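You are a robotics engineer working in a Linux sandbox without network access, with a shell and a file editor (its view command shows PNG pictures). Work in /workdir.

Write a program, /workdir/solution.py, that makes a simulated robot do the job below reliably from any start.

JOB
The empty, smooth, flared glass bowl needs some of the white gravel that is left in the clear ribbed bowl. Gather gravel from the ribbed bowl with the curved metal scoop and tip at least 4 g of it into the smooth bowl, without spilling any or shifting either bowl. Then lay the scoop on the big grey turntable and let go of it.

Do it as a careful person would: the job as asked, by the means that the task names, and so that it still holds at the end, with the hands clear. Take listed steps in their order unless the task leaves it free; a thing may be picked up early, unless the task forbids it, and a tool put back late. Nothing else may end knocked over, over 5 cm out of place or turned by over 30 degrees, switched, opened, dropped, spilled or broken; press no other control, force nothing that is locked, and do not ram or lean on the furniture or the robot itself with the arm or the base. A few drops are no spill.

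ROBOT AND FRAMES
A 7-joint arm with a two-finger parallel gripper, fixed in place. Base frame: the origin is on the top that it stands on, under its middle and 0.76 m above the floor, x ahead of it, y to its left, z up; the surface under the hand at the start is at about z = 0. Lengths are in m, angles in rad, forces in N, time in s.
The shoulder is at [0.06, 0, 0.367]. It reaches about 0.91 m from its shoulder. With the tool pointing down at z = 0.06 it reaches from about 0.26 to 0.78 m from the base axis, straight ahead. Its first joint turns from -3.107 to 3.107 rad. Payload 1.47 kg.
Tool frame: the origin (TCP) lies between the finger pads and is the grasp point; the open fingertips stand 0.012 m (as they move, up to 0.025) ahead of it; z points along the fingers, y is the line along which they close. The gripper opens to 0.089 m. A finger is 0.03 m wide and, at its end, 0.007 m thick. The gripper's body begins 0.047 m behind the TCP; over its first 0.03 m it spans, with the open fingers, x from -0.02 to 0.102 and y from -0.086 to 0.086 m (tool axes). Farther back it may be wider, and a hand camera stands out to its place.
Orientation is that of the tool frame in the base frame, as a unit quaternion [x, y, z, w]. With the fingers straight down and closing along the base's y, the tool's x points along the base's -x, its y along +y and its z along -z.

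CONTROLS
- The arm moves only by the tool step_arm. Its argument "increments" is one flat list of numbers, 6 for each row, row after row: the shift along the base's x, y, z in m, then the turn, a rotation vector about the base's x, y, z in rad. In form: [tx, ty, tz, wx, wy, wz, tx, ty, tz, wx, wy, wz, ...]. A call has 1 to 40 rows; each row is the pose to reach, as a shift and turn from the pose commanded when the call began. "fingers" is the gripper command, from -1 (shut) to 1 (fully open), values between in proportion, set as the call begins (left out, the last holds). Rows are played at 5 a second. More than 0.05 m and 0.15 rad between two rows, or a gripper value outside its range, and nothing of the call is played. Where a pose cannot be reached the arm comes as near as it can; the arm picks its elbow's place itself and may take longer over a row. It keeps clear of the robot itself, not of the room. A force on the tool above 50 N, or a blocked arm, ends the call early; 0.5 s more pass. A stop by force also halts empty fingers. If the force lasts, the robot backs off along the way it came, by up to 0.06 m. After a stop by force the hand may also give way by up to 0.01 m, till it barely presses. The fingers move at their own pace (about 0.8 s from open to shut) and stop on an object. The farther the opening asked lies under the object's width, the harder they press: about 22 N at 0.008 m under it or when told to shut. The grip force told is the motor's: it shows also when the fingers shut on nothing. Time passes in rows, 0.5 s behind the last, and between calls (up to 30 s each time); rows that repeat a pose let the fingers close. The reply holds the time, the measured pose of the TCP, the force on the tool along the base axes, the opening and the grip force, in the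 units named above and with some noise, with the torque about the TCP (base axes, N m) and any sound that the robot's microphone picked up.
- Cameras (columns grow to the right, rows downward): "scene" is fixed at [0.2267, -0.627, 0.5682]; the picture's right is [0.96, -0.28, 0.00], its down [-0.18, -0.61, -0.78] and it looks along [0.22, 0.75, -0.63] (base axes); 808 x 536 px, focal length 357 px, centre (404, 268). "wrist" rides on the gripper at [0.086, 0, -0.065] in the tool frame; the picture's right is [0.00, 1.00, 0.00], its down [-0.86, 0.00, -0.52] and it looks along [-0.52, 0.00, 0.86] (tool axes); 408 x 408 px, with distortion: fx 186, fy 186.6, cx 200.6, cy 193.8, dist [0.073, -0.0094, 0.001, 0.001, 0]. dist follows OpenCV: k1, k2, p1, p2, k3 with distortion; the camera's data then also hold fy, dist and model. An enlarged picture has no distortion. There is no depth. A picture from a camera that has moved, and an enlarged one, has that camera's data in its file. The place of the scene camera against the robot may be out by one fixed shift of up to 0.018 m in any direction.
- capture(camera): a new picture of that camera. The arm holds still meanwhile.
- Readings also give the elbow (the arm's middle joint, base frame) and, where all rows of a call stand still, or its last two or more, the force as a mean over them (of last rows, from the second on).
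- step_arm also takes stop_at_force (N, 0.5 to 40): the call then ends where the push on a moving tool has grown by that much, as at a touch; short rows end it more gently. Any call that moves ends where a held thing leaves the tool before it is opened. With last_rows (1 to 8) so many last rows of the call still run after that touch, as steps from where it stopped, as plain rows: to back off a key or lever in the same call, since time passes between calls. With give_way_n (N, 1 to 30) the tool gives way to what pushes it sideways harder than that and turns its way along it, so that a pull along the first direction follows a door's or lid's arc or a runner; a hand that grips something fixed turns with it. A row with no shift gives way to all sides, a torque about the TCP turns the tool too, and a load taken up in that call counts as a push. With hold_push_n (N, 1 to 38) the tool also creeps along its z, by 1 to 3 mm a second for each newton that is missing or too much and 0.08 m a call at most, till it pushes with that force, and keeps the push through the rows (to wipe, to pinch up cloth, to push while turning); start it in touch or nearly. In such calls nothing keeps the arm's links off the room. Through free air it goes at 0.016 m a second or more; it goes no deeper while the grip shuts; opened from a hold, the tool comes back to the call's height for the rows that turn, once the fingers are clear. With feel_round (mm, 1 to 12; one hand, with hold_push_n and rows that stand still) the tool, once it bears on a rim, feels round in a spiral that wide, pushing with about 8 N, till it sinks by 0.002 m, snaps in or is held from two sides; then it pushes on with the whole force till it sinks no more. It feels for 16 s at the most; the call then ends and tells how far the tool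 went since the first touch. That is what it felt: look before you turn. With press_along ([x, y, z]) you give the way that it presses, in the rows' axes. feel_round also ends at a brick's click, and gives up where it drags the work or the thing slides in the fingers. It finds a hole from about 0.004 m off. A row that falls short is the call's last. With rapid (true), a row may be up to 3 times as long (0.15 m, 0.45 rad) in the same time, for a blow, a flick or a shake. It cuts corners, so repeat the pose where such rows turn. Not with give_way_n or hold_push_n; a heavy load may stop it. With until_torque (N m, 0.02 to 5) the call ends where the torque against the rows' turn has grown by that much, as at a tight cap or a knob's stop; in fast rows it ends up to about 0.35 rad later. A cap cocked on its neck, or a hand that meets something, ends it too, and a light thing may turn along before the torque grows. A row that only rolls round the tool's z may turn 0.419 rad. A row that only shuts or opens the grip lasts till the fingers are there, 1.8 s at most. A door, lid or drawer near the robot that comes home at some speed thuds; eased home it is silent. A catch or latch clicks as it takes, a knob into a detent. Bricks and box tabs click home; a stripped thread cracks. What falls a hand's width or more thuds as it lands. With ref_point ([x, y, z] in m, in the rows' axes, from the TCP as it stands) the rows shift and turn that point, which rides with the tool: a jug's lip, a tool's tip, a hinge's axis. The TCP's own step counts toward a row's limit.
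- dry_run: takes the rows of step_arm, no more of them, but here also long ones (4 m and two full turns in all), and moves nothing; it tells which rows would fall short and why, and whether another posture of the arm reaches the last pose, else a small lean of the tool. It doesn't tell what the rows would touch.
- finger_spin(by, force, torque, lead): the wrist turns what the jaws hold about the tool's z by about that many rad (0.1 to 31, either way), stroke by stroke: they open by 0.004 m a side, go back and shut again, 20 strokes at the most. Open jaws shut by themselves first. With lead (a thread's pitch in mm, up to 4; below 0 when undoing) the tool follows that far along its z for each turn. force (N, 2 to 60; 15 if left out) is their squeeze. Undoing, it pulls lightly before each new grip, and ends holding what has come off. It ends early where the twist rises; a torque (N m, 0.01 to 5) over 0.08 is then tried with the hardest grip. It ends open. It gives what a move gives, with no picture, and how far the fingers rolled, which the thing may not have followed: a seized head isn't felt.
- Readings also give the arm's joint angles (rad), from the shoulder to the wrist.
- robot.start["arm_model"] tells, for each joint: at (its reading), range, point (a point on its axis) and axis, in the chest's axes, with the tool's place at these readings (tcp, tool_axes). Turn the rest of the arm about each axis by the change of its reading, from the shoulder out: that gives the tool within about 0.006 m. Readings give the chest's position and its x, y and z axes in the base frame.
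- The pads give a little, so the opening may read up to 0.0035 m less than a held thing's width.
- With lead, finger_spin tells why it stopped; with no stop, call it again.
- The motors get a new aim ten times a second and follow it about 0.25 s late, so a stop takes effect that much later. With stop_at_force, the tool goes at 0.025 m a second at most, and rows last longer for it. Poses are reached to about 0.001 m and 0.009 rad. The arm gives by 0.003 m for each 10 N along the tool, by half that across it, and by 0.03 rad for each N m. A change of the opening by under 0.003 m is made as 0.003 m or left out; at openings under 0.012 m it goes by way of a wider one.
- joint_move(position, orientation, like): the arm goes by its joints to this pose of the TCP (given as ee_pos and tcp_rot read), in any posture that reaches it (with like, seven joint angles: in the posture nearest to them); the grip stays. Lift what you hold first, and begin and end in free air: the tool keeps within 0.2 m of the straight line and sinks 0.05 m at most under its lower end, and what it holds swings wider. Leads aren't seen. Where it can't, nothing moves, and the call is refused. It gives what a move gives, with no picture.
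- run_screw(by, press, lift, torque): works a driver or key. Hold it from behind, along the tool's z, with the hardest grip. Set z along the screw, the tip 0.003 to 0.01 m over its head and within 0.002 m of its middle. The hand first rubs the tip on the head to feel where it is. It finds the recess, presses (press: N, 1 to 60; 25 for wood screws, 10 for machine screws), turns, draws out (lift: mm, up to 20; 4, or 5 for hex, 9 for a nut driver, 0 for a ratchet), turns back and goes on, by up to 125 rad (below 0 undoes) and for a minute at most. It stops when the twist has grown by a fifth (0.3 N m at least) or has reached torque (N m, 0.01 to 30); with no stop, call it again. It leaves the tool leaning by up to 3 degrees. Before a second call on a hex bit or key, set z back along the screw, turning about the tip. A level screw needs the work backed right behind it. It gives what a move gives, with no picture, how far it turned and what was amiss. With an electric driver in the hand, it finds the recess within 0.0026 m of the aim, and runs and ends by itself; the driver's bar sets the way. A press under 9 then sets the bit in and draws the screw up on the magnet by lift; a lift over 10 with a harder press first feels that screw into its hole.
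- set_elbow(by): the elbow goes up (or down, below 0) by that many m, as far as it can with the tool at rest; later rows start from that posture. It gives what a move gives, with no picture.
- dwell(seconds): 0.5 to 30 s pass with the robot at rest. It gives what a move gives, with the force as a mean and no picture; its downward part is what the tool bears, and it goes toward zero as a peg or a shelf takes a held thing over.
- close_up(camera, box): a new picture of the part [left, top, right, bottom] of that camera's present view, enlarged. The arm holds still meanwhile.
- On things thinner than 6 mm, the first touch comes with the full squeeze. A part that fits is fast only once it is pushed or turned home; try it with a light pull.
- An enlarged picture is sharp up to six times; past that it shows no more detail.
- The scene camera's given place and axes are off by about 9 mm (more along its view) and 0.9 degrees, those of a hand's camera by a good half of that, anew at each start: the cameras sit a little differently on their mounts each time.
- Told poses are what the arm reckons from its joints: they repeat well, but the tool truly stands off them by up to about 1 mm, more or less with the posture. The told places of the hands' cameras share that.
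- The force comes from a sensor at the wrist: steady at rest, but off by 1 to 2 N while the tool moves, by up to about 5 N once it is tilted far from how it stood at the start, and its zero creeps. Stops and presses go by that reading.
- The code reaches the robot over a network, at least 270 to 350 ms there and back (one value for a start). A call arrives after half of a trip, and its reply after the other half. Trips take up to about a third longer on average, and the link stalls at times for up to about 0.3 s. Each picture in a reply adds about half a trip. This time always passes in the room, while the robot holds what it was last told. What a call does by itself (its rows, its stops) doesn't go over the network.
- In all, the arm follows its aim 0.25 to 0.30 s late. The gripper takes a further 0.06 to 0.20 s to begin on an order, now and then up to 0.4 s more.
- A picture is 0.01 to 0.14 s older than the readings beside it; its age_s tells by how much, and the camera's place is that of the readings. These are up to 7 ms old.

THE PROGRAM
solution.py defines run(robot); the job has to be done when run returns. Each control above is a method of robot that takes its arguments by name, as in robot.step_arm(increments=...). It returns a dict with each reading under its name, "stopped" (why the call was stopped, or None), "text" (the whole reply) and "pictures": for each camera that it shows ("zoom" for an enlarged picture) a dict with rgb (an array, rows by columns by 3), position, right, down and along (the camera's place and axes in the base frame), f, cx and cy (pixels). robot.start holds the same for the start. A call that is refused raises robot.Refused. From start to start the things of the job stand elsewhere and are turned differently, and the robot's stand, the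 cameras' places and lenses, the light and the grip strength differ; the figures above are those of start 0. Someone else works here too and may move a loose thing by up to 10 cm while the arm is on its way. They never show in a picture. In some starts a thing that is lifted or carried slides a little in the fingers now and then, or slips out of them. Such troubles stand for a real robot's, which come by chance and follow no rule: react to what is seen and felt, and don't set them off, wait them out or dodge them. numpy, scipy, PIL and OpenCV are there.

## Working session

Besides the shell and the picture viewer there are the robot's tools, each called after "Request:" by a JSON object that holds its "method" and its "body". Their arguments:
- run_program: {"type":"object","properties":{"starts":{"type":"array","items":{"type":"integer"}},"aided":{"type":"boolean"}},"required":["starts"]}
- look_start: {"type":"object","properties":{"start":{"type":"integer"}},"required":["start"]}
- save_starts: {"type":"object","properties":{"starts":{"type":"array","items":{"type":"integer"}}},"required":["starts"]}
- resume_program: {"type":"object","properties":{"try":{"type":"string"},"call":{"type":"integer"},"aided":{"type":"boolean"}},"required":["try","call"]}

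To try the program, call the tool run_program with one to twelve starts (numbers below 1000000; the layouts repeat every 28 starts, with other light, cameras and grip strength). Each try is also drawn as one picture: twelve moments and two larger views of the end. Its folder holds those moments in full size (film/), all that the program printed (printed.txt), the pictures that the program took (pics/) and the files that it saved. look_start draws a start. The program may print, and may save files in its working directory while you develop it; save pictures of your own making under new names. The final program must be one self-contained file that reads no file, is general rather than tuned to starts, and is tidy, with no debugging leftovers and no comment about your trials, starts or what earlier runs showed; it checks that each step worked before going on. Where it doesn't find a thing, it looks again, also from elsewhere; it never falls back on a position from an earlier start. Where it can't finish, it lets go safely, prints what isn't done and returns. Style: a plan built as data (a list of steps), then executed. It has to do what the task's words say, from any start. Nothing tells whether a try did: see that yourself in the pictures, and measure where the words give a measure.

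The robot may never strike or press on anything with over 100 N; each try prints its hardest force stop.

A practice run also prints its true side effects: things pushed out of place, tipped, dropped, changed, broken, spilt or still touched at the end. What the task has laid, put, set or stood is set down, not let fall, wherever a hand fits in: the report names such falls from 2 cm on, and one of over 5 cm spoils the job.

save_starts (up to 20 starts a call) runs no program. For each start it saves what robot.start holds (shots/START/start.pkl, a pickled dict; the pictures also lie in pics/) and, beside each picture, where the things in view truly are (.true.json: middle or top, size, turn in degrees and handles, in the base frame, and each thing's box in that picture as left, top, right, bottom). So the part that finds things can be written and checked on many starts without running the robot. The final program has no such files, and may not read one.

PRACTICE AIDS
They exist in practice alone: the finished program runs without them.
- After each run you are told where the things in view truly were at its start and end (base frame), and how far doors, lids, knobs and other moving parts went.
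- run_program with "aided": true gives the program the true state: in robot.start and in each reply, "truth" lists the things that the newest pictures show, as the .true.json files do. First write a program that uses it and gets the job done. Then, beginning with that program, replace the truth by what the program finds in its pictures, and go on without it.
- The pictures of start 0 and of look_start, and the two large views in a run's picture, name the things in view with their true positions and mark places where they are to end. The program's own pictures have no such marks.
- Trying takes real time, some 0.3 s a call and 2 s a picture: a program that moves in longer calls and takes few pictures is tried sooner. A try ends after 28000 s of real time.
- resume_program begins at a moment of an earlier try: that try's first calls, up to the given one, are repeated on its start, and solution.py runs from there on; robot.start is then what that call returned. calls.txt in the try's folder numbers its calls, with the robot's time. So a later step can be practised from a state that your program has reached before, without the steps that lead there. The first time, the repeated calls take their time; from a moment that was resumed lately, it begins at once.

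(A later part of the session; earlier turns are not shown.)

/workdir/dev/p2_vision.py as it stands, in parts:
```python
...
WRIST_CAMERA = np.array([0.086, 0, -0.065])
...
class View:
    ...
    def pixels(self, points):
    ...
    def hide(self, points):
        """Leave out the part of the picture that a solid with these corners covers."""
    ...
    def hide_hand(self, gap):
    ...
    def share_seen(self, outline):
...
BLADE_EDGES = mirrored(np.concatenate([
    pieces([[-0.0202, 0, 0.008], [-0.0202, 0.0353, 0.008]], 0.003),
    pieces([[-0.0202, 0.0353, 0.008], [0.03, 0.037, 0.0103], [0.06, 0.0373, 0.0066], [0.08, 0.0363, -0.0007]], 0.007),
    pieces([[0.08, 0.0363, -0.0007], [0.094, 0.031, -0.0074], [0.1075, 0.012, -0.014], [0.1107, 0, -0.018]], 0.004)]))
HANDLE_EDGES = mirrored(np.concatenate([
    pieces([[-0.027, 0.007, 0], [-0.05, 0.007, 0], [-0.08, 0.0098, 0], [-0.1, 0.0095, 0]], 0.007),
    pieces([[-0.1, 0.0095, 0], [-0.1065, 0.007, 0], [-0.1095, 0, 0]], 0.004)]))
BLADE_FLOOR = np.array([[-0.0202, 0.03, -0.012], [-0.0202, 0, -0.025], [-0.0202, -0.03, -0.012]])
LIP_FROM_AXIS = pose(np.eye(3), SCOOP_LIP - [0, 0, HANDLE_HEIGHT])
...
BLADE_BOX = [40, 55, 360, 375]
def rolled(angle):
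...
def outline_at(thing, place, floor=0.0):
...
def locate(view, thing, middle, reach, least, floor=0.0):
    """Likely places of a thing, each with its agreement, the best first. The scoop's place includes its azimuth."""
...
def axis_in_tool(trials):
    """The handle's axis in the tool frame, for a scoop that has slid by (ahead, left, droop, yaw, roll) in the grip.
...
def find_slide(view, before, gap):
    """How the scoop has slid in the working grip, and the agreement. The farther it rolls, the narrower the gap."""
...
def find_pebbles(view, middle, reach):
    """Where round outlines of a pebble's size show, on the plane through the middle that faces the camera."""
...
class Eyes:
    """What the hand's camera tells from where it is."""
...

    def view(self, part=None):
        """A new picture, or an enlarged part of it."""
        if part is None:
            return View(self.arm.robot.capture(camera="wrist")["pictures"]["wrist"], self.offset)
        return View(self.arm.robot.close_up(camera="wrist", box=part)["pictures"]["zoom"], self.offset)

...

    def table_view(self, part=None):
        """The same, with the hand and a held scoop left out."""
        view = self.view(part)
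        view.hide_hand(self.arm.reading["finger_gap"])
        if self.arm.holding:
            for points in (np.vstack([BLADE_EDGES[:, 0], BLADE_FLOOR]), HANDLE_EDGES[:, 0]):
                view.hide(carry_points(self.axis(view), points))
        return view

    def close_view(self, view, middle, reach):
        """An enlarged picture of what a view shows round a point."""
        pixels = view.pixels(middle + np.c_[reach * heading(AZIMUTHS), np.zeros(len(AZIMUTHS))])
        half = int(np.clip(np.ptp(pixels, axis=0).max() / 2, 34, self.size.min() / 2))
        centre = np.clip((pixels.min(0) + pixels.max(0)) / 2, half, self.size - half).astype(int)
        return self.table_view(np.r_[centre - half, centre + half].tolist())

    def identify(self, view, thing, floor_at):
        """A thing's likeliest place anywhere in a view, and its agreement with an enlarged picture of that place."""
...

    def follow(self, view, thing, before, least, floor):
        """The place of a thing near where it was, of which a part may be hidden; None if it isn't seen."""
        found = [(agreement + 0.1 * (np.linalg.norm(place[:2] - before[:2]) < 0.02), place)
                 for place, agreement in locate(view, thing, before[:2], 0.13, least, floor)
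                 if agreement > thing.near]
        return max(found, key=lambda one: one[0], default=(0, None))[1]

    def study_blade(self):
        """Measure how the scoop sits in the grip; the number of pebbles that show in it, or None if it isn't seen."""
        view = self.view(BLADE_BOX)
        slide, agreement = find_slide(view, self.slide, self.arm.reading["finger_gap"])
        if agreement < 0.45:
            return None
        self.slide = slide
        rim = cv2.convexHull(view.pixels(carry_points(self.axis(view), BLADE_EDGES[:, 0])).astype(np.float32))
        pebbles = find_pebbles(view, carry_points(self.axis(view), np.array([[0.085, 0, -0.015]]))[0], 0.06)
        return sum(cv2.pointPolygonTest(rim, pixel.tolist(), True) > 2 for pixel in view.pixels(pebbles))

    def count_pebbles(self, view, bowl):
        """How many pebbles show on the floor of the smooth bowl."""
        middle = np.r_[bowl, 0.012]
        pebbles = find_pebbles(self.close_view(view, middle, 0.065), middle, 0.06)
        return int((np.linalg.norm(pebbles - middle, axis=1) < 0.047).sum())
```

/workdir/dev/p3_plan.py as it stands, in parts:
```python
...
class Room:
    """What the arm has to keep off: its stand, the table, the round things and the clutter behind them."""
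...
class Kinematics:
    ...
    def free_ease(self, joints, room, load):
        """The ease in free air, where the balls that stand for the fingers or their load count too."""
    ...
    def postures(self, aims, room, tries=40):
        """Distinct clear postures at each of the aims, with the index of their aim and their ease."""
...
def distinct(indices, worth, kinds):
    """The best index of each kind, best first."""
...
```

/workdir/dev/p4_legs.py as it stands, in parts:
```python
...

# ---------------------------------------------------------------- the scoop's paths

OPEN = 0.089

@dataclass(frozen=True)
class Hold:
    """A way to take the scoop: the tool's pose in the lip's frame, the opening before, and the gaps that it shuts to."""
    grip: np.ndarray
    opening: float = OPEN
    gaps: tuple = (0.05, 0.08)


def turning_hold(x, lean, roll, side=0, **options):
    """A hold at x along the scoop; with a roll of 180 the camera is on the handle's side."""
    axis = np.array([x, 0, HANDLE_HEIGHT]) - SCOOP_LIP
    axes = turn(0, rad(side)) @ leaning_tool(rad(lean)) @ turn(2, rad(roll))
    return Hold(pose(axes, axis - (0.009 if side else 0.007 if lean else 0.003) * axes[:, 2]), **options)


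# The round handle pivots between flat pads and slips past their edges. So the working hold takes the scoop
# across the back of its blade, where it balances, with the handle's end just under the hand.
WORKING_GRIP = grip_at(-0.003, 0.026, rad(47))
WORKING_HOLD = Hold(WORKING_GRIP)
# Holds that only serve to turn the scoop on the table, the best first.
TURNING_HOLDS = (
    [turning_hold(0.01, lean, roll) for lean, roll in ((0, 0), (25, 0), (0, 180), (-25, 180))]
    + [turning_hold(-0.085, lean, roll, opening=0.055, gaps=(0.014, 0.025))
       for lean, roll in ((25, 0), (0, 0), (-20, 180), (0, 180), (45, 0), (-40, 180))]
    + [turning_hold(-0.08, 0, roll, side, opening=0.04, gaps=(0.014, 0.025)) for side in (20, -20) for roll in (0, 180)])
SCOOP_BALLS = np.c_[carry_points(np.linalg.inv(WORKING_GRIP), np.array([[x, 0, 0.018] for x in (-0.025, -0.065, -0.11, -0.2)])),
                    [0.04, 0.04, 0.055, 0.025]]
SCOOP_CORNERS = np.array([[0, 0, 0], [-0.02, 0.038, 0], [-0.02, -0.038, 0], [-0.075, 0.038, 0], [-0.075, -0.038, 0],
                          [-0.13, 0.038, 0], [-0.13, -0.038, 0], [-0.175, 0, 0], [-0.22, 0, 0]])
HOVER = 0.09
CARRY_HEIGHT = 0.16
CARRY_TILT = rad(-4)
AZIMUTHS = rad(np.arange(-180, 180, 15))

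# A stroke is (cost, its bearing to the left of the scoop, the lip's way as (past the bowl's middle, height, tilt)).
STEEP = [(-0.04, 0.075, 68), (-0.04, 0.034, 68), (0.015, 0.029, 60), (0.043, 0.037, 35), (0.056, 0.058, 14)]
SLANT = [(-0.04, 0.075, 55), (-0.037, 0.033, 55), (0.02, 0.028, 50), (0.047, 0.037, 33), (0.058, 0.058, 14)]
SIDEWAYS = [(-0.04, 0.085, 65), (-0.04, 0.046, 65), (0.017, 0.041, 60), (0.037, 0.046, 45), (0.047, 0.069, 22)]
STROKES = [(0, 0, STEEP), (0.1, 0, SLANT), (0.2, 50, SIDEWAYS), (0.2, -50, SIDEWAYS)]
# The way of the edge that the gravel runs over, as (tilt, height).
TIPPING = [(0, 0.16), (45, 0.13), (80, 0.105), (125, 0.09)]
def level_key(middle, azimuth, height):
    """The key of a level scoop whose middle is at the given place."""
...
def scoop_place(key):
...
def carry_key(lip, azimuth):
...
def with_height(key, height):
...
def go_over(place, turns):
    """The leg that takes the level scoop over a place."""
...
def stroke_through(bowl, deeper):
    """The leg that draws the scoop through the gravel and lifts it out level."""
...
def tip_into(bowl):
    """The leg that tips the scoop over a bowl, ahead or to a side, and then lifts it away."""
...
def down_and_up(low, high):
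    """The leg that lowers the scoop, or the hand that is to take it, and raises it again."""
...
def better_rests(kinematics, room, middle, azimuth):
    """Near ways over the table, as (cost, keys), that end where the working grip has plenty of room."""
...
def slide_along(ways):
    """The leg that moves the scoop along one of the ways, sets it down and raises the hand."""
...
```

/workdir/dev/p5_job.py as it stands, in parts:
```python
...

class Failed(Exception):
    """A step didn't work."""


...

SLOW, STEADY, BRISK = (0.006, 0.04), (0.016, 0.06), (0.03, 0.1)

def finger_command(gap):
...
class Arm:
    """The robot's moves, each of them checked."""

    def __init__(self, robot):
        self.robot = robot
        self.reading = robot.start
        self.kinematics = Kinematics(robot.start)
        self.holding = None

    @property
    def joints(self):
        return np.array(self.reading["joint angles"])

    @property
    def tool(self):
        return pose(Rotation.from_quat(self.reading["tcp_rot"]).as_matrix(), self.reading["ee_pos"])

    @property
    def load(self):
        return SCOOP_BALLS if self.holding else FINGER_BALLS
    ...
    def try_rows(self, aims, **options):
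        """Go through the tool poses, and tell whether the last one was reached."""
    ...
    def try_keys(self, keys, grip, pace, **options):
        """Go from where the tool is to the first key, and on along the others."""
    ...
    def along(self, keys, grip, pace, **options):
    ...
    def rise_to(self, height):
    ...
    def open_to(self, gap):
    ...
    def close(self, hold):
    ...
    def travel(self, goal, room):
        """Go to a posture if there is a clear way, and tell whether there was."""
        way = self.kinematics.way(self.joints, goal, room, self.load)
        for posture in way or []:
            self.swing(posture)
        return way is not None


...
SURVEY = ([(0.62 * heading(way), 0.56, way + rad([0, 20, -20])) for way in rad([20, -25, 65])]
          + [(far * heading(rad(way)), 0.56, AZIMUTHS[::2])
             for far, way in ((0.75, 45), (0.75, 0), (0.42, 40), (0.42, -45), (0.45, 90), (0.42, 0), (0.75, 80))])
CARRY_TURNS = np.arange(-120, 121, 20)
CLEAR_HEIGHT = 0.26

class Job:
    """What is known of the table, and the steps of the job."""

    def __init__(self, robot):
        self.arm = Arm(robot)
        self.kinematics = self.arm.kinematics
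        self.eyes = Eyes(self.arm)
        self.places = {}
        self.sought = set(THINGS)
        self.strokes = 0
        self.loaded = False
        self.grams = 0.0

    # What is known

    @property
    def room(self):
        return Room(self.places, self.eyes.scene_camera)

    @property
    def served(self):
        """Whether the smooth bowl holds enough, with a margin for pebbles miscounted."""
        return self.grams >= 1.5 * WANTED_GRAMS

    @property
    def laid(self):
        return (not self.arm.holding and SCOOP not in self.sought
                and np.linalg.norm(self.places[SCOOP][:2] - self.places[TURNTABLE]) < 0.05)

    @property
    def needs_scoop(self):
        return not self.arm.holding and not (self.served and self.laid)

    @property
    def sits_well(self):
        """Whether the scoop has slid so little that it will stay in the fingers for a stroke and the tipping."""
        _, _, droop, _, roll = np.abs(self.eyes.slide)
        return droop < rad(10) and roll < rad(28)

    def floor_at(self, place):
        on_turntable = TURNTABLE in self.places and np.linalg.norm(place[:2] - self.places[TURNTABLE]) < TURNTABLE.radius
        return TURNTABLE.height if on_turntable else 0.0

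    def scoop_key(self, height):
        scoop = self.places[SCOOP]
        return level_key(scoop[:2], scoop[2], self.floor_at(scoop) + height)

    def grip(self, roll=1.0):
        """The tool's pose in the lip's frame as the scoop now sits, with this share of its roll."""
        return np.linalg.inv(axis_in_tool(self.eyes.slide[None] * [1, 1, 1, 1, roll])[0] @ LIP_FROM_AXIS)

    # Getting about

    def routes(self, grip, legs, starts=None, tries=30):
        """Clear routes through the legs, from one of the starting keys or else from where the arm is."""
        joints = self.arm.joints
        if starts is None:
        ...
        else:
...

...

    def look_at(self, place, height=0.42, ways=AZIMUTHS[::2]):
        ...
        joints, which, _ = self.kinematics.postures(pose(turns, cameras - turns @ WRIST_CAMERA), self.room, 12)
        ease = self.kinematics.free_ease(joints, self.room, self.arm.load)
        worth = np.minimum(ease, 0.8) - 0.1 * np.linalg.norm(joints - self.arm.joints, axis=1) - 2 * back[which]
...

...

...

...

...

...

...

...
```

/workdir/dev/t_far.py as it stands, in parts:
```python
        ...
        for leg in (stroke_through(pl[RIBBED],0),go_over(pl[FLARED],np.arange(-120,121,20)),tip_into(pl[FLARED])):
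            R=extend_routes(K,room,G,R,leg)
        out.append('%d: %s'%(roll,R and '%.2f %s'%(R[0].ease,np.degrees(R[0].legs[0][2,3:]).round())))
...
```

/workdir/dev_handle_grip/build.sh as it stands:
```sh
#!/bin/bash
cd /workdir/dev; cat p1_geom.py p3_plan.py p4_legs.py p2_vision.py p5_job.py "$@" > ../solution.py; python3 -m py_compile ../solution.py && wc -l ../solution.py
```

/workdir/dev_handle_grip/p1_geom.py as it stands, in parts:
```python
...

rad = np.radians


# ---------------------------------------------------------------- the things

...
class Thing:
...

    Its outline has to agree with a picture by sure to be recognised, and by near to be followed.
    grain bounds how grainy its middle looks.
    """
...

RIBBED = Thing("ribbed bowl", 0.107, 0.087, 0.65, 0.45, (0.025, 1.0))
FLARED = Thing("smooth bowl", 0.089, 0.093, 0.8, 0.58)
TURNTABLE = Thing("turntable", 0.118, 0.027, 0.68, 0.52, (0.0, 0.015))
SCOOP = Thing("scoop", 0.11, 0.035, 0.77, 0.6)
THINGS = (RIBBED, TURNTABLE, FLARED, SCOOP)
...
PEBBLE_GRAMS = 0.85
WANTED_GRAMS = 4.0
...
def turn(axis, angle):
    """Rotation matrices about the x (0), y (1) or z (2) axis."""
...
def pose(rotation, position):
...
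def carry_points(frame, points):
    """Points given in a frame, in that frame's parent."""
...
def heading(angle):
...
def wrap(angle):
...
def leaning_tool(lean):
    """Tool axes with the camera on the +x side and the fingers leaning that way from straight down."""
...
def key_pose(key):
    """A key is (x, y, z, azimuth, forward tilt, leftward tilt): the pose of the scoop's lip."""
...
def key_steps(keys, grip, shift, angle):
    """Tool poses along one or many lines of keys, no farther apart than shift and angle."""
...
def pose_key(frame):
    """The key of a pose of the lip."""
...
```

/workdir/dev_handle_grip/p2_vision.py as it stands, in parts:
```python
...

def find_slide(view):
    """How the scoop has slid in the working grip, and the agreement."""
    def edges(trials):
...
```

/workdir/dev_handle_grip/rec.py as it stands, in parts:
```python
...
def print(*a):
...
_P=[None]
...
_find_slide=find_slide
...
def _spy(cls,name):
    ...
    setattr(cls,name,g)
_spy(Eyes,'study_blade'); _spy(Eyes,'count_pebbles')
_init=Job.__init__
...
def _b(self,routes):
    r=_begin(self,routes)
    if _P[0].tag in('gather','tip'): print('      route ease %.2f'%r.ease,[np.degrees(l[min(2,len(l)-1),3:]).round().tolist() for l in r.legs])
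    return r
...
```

```bash
cd /workdir; python3 - <<'E'
import re,glob,collections
import numpy as np
T=collections.defaultdict(list);F=collections.defaultdict(list)
for f in glob.glob('runs/*/log.txt'):
    for l in open(f):
        m=re.match(r'\s+#\d+ (\w+) r0.13 (.*)',l)
        if not m: continue
        for e,a,v in re.findall(r'\[(\d+)(?:/-?\d+)? a([\d.]+) v([\d.]+)',m[2]):
            (T if int(e)<15 else F)[m[1]].append((float(a),f[5:16],int(e),float(v)))
for k in T:
    print(k,len(T[k]),'true low',sorted(T[k])[:6]); print('   false high',len(F[k]),sorted(F[k])[-6:])
E
```

```text
scoop 142 true low [(0.72, '017_start42', 4, 1.0), (0.72, '018_start45', 7, 1.0), (0.73, '017_start39', 2, 1.0), (0.73, '018_start54', 1, 1.0), (0.74, '017_start43', 1, 1.0), (0.74, '018_start46', 3, 1.0)]
   false high 280 [(0.78, '025_start55', 67, 0.49), (0.79, '025_start55', 138, 0.46), (0.81, '017_start39', 125, 0.48), (0.82, '018_start51', 127, 0.46), (0.83, '018_start44', 72, 0.49), (0.86, '018_start50', 129, 0.48)]
ribbed 44 true low [(0.79, '018_start52', 4, 0.53), (0.84, '018_start44', 6, 0.36), (0.84, '018_start52', 7, 0.37), (0.85, '017_start42', 5, 0.37), (0.85, '018_start46', 7, 0.51), (0.85, '018_start48', 6, 0.4)]
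   false high 87 [(0.53, '026_start55', 49, 0.35), (0.55, '018_start49', 97, 0.34), (0.55, '018_start54', 110, 0.3), (0.55, '026_start55', 53, 0.31), (0.59, '026_start55', 109, 0.36), (0.64, '026_start55', 44, 0.31)]
smooth 47 true low [(0.53, '026_start55', 3, 0.54), (0.56, '026_start55', 3, 0.56), (0.61, '026_start55', 2, 0.52), (0.66, '017_start43', 4, 0.25), (0.67, '018_start49', 1, 0.65), (0.69, '018_start49', 2, 0.69)]
   false high 93 [(0.5, '018_start47', 57, 0.44), (0.5, '026_start55', 121, 0.33), (0.53, '026_start55', 109, 0.24), (0.56, '017_start39', 122, 0.32), (0.57, '018_start49', 124, 0.32), (0.58, '024_start53', 57, 0.4)]
turnta 16 true low [(0.66, '017_start39', 0, 0.42), (0.69, '018_start46', 2, 0.46), (0.7, '018_start44', 4, 0.42), (0.7, '026_start55', 4, 0.48), (0.71, '018_start55', 3, 0.44), (0.72, '018_start48', 4, 0.46)]
   false high 22 [(0.37, '017_start39', 30, 0.46), (0.41, '018_start51', 37, 0.48), (0.44, '018_start46', 35, 0.47), (0.48, '018_start44', 27, 0.47), (0.54, '017_start39', 33, 0.39), (0.54, '018_start53', 27, 0.43)]
```

```bash
cd /workdir/dev; python3 - <<'E'
p=open('p1_geom.py').read()
p=p.replace('''    Its outline has to agree with a picture by sure to be recognised, and by near to be followed.
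''','''    Its outline has to agree with a picture by sure to be recognised, and by near to be followed to a new place.
''')
p=p.replace('0.087, 0.65, 0.45,','0.087, 0.65, 0.72,').replace('0.093, 0.8, 0.58','0.093, 0.8, 0.66').replace('0.027, 0.68, 0.52,','0.027, 0.68, 0.62,').replace('0.035, 0.77, 0.6)','0.035, 0.77, 0.76)')
open('p1_geom.py','w').write(p)

p=open('p3_plan.py').read()
p=p[:p.index('@dataclass\nclass Route')]+'''@dataclass
class Route:
    """A way for the scoop in a grip through some legs: the first and last posture, and the keys of each leg."""
    grip: np.ndarray
    first: np.ndarray
    last: np.ndarray
    key: np.ndarray
    ease: float
    cost: float = 0.0
    legs: tuple = ()

    @property
    def worth(self):
        return min(self.ease, 1.0) - self.cost


def routes_from(kinematics, room, grip, keys, near, tries=30):
    """Routes that begin at the keys in any clear posture; those far from the posture near cost more."""
    keys = np.array(keys)
    joints, which, ease = kinematics.postures(key_pose(keys) @ grip, room, tries)
    return [Route(grip, q, q, keys[i], e, 0.05 * np.linalg.norm(q - near)) for q, i, e in zip(joints, which, ease)]


def extend_routes(kinematics, room, routes, leg, width=60):
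    """Go on from each route by each option of a leg, and keep the best of those that are clear.

    leg(key) lists its options as (cost, keys), all with the same number of keys.
    """
    options = [(route, *option) for route in routes for option in leg(route.key)]
    if not options:
        return []
    grip = routes[0].grip
    keys = np.array([np.vstack([route.key, line]) for route, _, line in options])
    joints = np.array([route.last for route, *_ in options])
    ease, travel = np.array([route.ease for route, *_ in options]), np.zeros(len(options))
    alive = np.arange(len(options))
    for i in range(keys.shape[1] - 1):
        aims = key_steps(keys[alive, i:i + 2], grip, 0.05, 0.16)
        joints[alive], spare, moved = kinematics.follow(joints[alive], aims, room)
        ease[alive] = np.minimum(ease[alive], spare)
        travel[alive] += moved
        alive = alive[ease[alive] > 0]
        if not len(alive):
            return []
    longer = [Route(grip, route.first, joints[i], keys[i, -1], ease[i], route.cost + cost + 0.015 * travel[i],
                    route.legs + (keys[i],))
              for i in alive for route, cost, _ in [options[i]]]
    kinds = np.c_[np.round(keys[alive, -1, 3:] / 0.1), np.round(joints[alive] / 0.7)]
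    best = distinct(np.arange(len(longer)), np.array([route.worth for route in longer]), kinds)
    return [longer[i] for i in best[:width]]
'''
open('p3_plan.py','w').write(p)

p=open('p4_legs.py').read()
p=p[p.index('# ---------------------------------------------------------------- the scoop\'s paths'):]
p='\n\n'+p.replace('(None, ','(')
open('p4_legs.py','w').write(p)

p=open('p2_vision.py').read()
old=p[p.index('    def table_view'):p.index('    def close_view')]
new='''    def watch_blade(self, view):
        """Measure how the scoop sits in the working hold."""
        slide, agreement = find_slide(view, self.slide, self.arm.reading["finger_gap"])
        if agreement < 0.45:
            raise Failed("the scoop doesn't sit in the fingers as it should")
        self.slide = slide

    def table_view(self, part=None):
        """A new picture, or an enlarged part of it, with the hand and a held scoop left out."""
        view = self.view(part)
        view.hide_hand(self.arm.reading["finger_gap"])
        if self.arm.holding:
            for points in (np.vstack([BLADE_EDGES[:, 0], BLADE_FLOOR]), HANDLE_EDGES[:, 0]):
                view.hide(carry_points(self.axis(view), points))
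        return view

'''
new='''    def watch_blade(self, view):
        """Measure how the scoop sits in the working hold."""
        slide, agreement = find_slide(view, self.slide, self.arm.reading["finger_gap"])
        if agreement < 0.45:
            raise Failed("the scoop doesn't sit in the fingers as it should")
        self.slide = slide

    def table_view(self, part=None):
        """A new picture, or an enlarged part of it, with the hand and a held scoop left out."""
        view = self.view(part)
        if self.arm.holding:
            if part is None:
                self.watch_blade(view)
            for points in (np.vstack([BLADE_EDGES[:, 0], BLADE_FLOOR]), HANDLE_EDGES[:, 0]):
                view.hide(carry_points(self.axis(view), points))
        view.hide_hand(self.arm.reading["finger_gap"])
        return view

'''
p=p.replace(old,new)
p=p.replace('''    def view(self, part=None):
        """A new picture, or an enlarged part of it."""
''','''    def view(self, part):
''')
old=p[p.index('    def follow(self, view'):p.index('    def count_pebbles')]
new='''    def follow(self, view, thing, before, least, floor):
        """The place of a thing near where it was, of which a part may be hidden; None if it isn't seen."""
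        found = [(agreement + 0.2 * (np.linalg.norm(place[:2] - before[:2]) < 0.018), place)
                 for place, agreement in locate(view, thing, before[:2], 0.13, least, floor)]
        belief, place = max(found, key=lambda one: one[0], default=(0, None))
        return place if belief > thing.near else None

    def count_load(self):
        """How many pebbles show in the held scoop."""
        view = self.view(BLADE_BOX)
        self.watch_blade(view)
        rim = cv2.convexHull(view.pixels(carry_points(self.axis(view), BLADE_EDGES[:, 0])).astype(np.float32))
        pebbles = find_pebbles(view, carry_points(self.axis(view), np.array([[0.085, 0, -0.015]]))[0], 0.06)
        return sum(cv2.pointPolygonTest(rim, pixel.tolist(), True) > 2 for pixel in view.pixels(pebbles))

'''
p=p.replace(old,new)
open('p2_vision.py','w').write(p)

p=open('p5_job.py').read()
exc=p[p.index('class Failed'):p.index('SLOW, STEADY')]
p=p.replace(exc,'')
g=open('p1_geom.py').read()
g=g.replace('rad = np.radians\n\n\n','rad = np.radians\n\n\n'+exc)
open('p1_geom.py','w').write(g)
p=p.replace('(0.006, 0.04), (0.016, 0.06), (0.03, 0.1)','(0.007, 0.045), (0.016, 0.065), (0.03, 0.12)')
p=p[:p.index('class Job:')]+'''class Job:
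    """What is known of the table, and the steps of the job."""

    def __init__(self, robot):
        self.arm = Arm(robot)
        self.kinematics = self.arm.kinematics
        self.eyes = Eyes(self.arm)
        self.places = {}
        self.sought = set(THINGS)
        self.load = 0
        self.grams = 0.0
        self.short_strokes = 0

    # What is known

    @property
    def room(self):
        return Room(self.places, self.eyes.scene_camera)

    @property
    def served(self):
        """Whether the smooth bowl holds enough, with a margin for pebbles miscounted."""
        return self.grams >= 1.5 * WANTED_GRAMS

    @property
    def laid(self):
        return (not self.arm.holding and SCOOP not in self.sought
                and np.linalg.norm(self.places[SCOOP][:2] - self.places[TURNTABLE]) < 0.05)

    @property
    def needs_scoop(self):
        return not self.arm.holding and not (self.served and self.laid)

    @property
    def needs_stroke(self):
        return not self.served and not self.load

    @property
    def sits_well(self):
        """Whether the scoop has slid so little that it is safe in the fingers for a stroke and the tipping."""
        _, _, droop, _, roll = np.abs(self.eyes.slide)
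        return droop < rad(10) and roll < rad(19)

    def floor_at(self, place):
        on_turntable = TURNTABLE in self.places and np.linalg.norm(place[:2] - self.places[TURNTABLE]) < TURNTABLE.radius
        return TURNTABLE.height if on_turntable else 0.0

    def scoop_key(self, height):
        scoop = self.places[SCOOP]
        return level_key(scoop[:2], scoop[2], self.floor_at(scoop) + height)

    # Getting about

    def routes(self, grip, legs, starts=None, tries=30):
        """Clear routes through the legs, from one of the starting keys or else from where the arm is."""
        joints, room = self.arm.joints, self.room
        if starts is None:
            routes = [Route(grip, joints, joints, pose_key(self.arm.tool @ np.linalg.inv(grip)), 1.0)]
        else:
            routes = routes_from(self.kinematics, room, grip, starts, joints, tries)
        for leg in legs:
            routes = extend_routes(self.kinematics, room, routes, leg)
        return routes

    def upright_routes(self, legs, starts=None):
        """Routes for the scoop as it sits in the fingers. The hand undoes as much of its roll as it has room for."""
        axis, roll = axis_in_tool(self.eyes.slide[None])[0], self.eyes.slide[4]
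        for share in (0, 0.5, 1):
            left = share * np.clip(roll, -rad(20), rad(20))
            routes = self.routes(np.linalg.inv(axis @ rolled(-left) @ LIP_FROM_AXIS), legs, starts)
            if routes:
                break
        return routes

    def begin(self, routes):
        """Travel to the start of the best route that can be got to, and return that route."""
        for route in routes[:8]:
            if self.arm.travel(route.first, self.room):
                return route
        raise Failed("there is no clear way")

    def look_at(self, place, height=0.42, ways=AZIMUTHS[::2]):
        """Point the hand's camera down at a place, with the fingers and a held scoop out of the line of sight."""
        way, back = (part.ravel() for part in np.meshgrid(ways, [0, 0.1, 0.2]))
        turns = turn(2, way) @ leaning_tool(rad(-5 if self.arm.holding else 25) + np.arctan2(back, height))
        cameras = np.c_[place[:2] - back[:, None] * heading(way), np.full(len(way), height)]
        joints, which, _ = self.kinematics.postures(pose(turns, cameras - turns @ WRIST_CAMERA), self.room, 12)
        ease = self.kinematics.free_ease(joints, self.room, self.arm.load)
        worth = np.minimum(ease, 0.8) - 0.1 * np.linalg.norm(joints - self.arm.joints, axis=1) - 2 * back[which]
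        return any(self.arm.travel(joints[i], self.room) for i in np.argsort(-worth)[:6] if ease[i] > 0)

    # Looking

    def see(self, thing, leeway=np.inf, at_a_glance=False):
        """Bring a thing's place up to date, and return the view.

        It is a failure if the thing has moved by more than the leeway, or, unless a glance will do, if it isn't seen.
        """
        view, before = self.eyes.table_view(), self.places[thing]
        floor, least = (self.floor_at(before), 0.5) if thing is SCOOP else (0.0, 0.25)
        place = self.eyes.follow(view, thing, before, least, floor)
        if place is None:
            if at_a_glance or view.share_seen(outline_at(thing, before, floor)) < least:
                return view
            self.sought.add(thing)
            raise Failed(f"the {thing.name} isn't seen where it was")
        self.places[thing] = place
        if np.linalg.norm(place[:2] - before[:2]) + 0.1 * np.abs(wrap(place[2:] - before[2:])).sum() > leeway:
            if not self.load:
                self.sought.add(thing)
            raise Failed(f"the {thing.name} has moved")
        return view

    def see_from_above(self, thing):
        if not self.look_at(self.places[thing]):
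            raise Failed(f"the {thing.name} can't be looked at")
        return self.see(thing)

    def looks(self, leads):
        """Where to look: where the sought things were last seen, then all over the table, following up leads."""
        yield from [(self.places[thing], 0.48) for thing in THINGS if thing in self.sought and thing in self.places]
        for i, look in enumerate(SURVEY):
            yield look
            for thing in THINGS:
                if i >= 2 and thing in self.sought and thing in leads:
                    yield leads.pop(thing)[0], 0.48

    def find_things(self):
        self.arm.rise_to(CLEAR_HEIGHT if self.places else 0.4)
        leads = {}
        for look in self.looks(leads):
            if self.look_at(*look):
                view = self.eyes.table_view()
                for thing in [thing for thing in THINGS if thing in self.sought]:
                    place, agreement = self.eyes.identify(view, thing, self.floor_at)
                    if agreement >= thing.sure:
                        self.places[thing] = place
                        self.sought.remove(thing)
                    elif agreement > leads.get(thing, (None, 0.8 * thing.sure))[1]:
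                        leads[thing] = place, agreement
            if not self.sought:
                return
        raise Failed("not seen: " + ", ".join(thing.name for thing in THINGS if thing in self.sought))

    # Taking the scoop

    def grasp(self, hold):
        """From over the scoop, bring the open fingers down round it, looking on the way, and shut them."""
        for height, opening in ((0.05, OPEN), (0.0, hold.opening)):
            self.see(SCOOP, leeway=0.025)
            self.arm.along([self.scoop_key(height)], hold.grip, STEADY, stop_at_force=8, fingers=finger_command(opening))
        self.arm.close(hold)

    def taking_routes(self):
        floor = self.floor_at(self.places[SCOOP])
        return self.routes(WORKING_GRIP, [down_and_up(floor, CARRY_HEIGHT)], [self.scoop_key(HOVER)], tries=100)

    def present_scoop(self):
        """If the working hold has no room where the scoop lies, turn and shift the scoop on the table."""
        scoop = self.places[SCOOP]
        if self.floor_at(scoop) or any(route.ease > 0.35 for route in self.taking_routes()):
            return
        legs = [down_and_up(0, 0.006), slide_along(better_rests(self.kinematics, self.room, scoop[:2], scoop[2]))]
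        ways = [(route.worth - 0.06 * i, i, route) for i, hold in enumerate(TURNING_HOLDS)
                for route in self.routes(hold.grip, legs, [self.scoop_key(HOVER)])[:1]]
        if not ways:
            return
        _, i, route = max(ways)
        hold, keys = TURNING_HOLDS[i], self.begin([route]).legs[1]
        self.grasp(hold)
        self.arm.along(keys[1:-1], hold.grip, STEADY)
        self.places[SCOOP] = scoop_place(keys[-1])
        self.arm.open_to(hold.opening)
        self.arm.along(keys[-1:], hold.grip, BRISK)
        self.arm.open_to(OPEN)

    def take_scoop(self):
        """Shut the fingers on the scoop, see that it sits well in them, and lift it."""
        self.begin(self.taking_routes())
        self.grasp(WORKING_HOLD)
        self.eyes.slide = np.zeros(5)
        if not self.eyes.watch_blade(self.eyes.view()) or not self.sits_well:
            self.arm.open_to(OPEN)
            raise Failed("the scoop sits badly in the fingers")
        self.arm.along([with_height(self.scoop_key(0), CARRY_HEIGHT)], WORKING_GRIP, STEADY)

    # Moving the gravel

    def gravel_routes(self, starts=None):
        stroke = stroke_through(self.places[RIBBED], deeper=0.004 * min(self.short_strokes, 2))
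        return self.upright_routes([stroke, go_over(self.places[FLARED], CARRY_TURNS), tip_into(self.places[FLARED])], starts)

    def gather(self):
        """Draw the scoop through the top of the gravel, gently enough to leave the bowl in its place."""
        self.begin(self.gravel_routes([carry_key(self.places[RIBBED], way) for way in AZIMUTHS]))
        self.see(RIBBED, leeway=0.025)
        if not self.sits_well:
            raise Failed("the scoop has slid in the fingers")
        route = self.begin(self.gravel_routes())
        keys, grip = route.legs[0], route.grip
        self.arm.along(keys[:2], grip, BRISK)
        self.see(RIBBED, leeway=0.02)
        self.load = 1
        if not all(self.arm.try_keys(part, grip, SLOW, stop_at_force=7) for part in (keys[1:5], keys[4:7])):
            stuck = pose_key(self.arm.tool @ np.linalg.inv(grip))
            keys[6] = np.r_[stuck[:3] + [0, 0, 0.02], keys[6, 3], stuck[4:]]
        self.arm.along(keys[6:], grip, SLOW)
        self.load = self.eyes.count_load()
        if not self.load:
            self.short_strokes += 1
            raise Failed("the scoop came up empty")

    def tip_over(self, bowl):
        """Carry the gravel level to a bowl, and tip it in from just over the rim."""
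        route = self.begin(self.upright_routes([go_over(self.places[bowl], CARRY_TURNS), tip_into(self.places[bowl])]))
        self.arm.along(route.legs[0], route.grip, STEADY)
        self.see(bowl, leeway=0.025, at_a_glance=True)
        route = self.begin(self.upright_routes([tip_into(self.places[bowl])]))
        keys, grip = route.legs[0], route.grip
        self.arm.along(keys[:3], grip, STEADY)
        self.see(bowl, leeway=0.015)
        self.arm.along([*keys[2:5], *[keys[4]] * 4], grip, STEADY)
        for _ in range(2):
            if not self.eyes.count_load():
                break
            self.arm.try_rows([key_pose(with_height(keys[4], keys[4, 2] + up)) @ grip for up in (0.015, 0, 0.015, 0, 0, 0)])
        self.load = 0
        self.arm.along(keys[4:], grip, BRISK)

    def tip(self):
        """Tip the load into the smooth bowl. A heap hides at least a third of its pebbles."""
        grams = 1.5 * PEBBLE_GRAMS * self.load
        self.tip_over(FLARED)
        self.grams += grams

    def tip_back(self):
        self.tip_over(RIBBED)

    def measure(self):
        view = self.see_from_above(FLARED)
        self.grams = PEBBLE_GRAMS * self.eyes.count_pebbles(view, self.places[FLARED])
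        if not self.served:
            self.short_strokes += 1
            raise Failed(f"only about {self.grams:.0f} g show in the smooth bowl")

    # Putting the scoop down

    def set_down(self, middle, ways):
        """Lower the level scoop till it touches, open the fingers and draw the hand up."""
        floor = self.floor_at(middle)
        starts = [level_key(middle, way, floor + 0.11) for way in ways]
        key = self.begin(self.routes(WORKING_GRIP, [down_and_up(floor, floor + 0.11)], starts)).legs[0][0]
        self.arm.along([with_height(key, floor + 0.035)], WORKING_GRIP, STEADY)
        if floor:
            self.see(TURNTABLE, leeway=0.02)
        self.arm.try_keys([with_height(key, floor - 0.004)], WORKING_GRIP, SLOW, stop_at_force=3)
        if (self.arm.tool @ np.linalg.inv(WORKING_GRIP))[2, 3] > floor + 0.012:
            raise Failed("the scoop met something on the way down")
        self.places[SCOOP] = scoop_place(key)
        self.arm.open_to(OPEN)
        self.arm.rise_to(CLEAR_HEIGHT)

    def lay_scoop(self):
        self.set_down(self.places[TURNTABLE], AZIMUTHS)

    def put_back(self):
        self.set_down(self.places[SCOOP][:2], self.places[SCOOP][2:])

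    def check_scoop(self):
        self.see_from_above(SCOOP)
        if not self.laid:
            raise Failed("the scoop doesn't lie on the turntable")

    # When something has gone wrong

    def recover(self, trouble):
        """Draw the hand up. Unless it has the scoop in the working hold, open it and count the scoop as lost."""
        if isinstance(trouble, ScoopLost):
            self.places[SCOOP] = np.r_[self.arm.tool[:2, 3], 0]
        if self.arm.holding is WORKING_HOLD:
            self.arm.rise_to(0.2)
            return
        self.load = 0
        self.sought.add(SCOOP)
        self.arm.open_to(max(self.arm.reading["finger_gap"] + 0.01, 0.05))
        self.arm.rise_to(CLEAR_HEIGHT)
        self.arm.open_to(OPEN)


@dataclass(frozen=True)
class Step:
    aim: str
    action: callable
    needed: callable = lambda job: True


PLAN = [
    Step("tip the gravel back, to be free to look round", Job.tip_back, lambda job: job.load and job.sought),
    Step("put the scoop back, to take it anew", Job.put_back,
         lambda job: job.arm.holding and job.needs_stroke and not job.sits_well),
    Step("find the things", Job.find_things, lambda job: job.sought),
    Step("turn the scoop to the hand", Job.present_scoop, lambda job: job.needs_scoop),
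    Step("take the scoop", Job.take_scoop, lambda job: job.needs_scoop),
    Step("gather gravel from the ribbed bowl", Job.gather, lambda job: job.needs_stroke),
    Step("tip the gravel into the smooth bowl", Job.tip, lambda job: job.load),
    Step("see whether the smooth bowl needs more", Job.measure, lambda job: not job.served),
    Step("lay the scoop on the turntable", Job.lay_scoop, lambda job: job.arm.holding),
    Step("see that the smooth bowl holds enough", Job.measure),
    Step("see that the scoop lies on the turntable", Job.check_scoop),
]
GIVING_UP = [
    Step("tip the gravel back", Job.tip_back, lambda job: job.load),
    Step("lay the scoop on the turntable", Job.lay_scoop, lambda job: job.arm.holding),
    Step("put the scoop back on the table", Job.put_back, lambda job: job.arm.holding),
]
ROUNDS = 14


def carry_out(job, steps):
    """Do the steps that are still needed, in their order, and tell whether all of them worked."""
    troubles = Failed, job.arm.robot.Refused
    for step in steps:
        try:
            if step.needed(job):
                step.action(job)
        except troubles as trouble:
            print(f"Could not {step.aim}: {trouble}.")
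            try:
                job.recover(trouble)
            except troubles as further:
                with suppress(*troubles):
                    job.recover(further)
            return False
    return True


def run(robot):
    job = Job(robot)
    if any(carry_out(job, PLAN) for _ in range(ROUNDS)):
        print(f"Done: at least {job.grams:.0f} g of gravel show in the smooth bowl, and the scoop lies on the turntable.")
        return
    for step in GIVING_UP:
        carry_out(job, [step])
    if not job.served:
        print(f"Not done: only about {job.grams:.0f} g of gravel were seen in the smooth bowl.")
    if not job.laid:
        print("Not done: the scoop has not been seen to lie on the turntable.")
'''
p=p.replace('''    @property
    def load(self):
        return SCOOP_BALLS''','''    @property
    def balls(self):
        return SCOOP_BALLS''').replace('room, self.load)','room, self.balls)').replace('self.arm.load)','self.arm.balls)')
open('p5_job.py','w').write(p)

g=open('p1_geom.py').read()
g='from contextlib import suppress\n'+g
open('p1_geom.py','w').write(g)

p=open('p2_vision.py').read()
p=p.replace('''        """Measure how the scoop sits in the working hold."""
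        slide, agreement = find_slide(view, self.slide, self.arm.reading["finger_gap"])
        if agreement < 0.45:
            raise Failed("the scoop doesn't sit in the fingers as it should")
        self.slide = slide
''','''        """Measure how the scoop sits in the working hold, and tell whether its blade was seen there."""
        slide, agreement = find_slide(view, self.slide, self.arm.reading["finger_gap"])
        if agreement > 0.45:
            self.slide = slide
        return agreement > 0.45
''').replace('def view(self, part):','def view(self, part=None):')
open('p2_vision.py','w').write(p)
E
python3 - <<'E'
p=open('/workdir/dev/rec.py').read()
p=p.replace("def find_slide(view):\n    s,a=_find_slide(view);","def find_slide(view,before,gap):\n    s,a=_find_slide(view,before,gap);").replace("_spy(Eyes,'study_blade')","_spy(Eyes,'count_load')").replace("if _P[0].tag in('gather','tip'):","if _P[0].tag in('gather','tip','layscoop','takescoop'):")
open('/workdir/dev/rec.py','w').write(p)
E
sed -i 's/extend_routes(K,room,G,R,/extend_routes(K,room,R,/g' t_legs.py t_far.py; ./build.sh rec.py; python3 -m pyflakes ../solution.py | head
```

```text
1400 ../solution.py
python3.13: No module named pyflakes
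```

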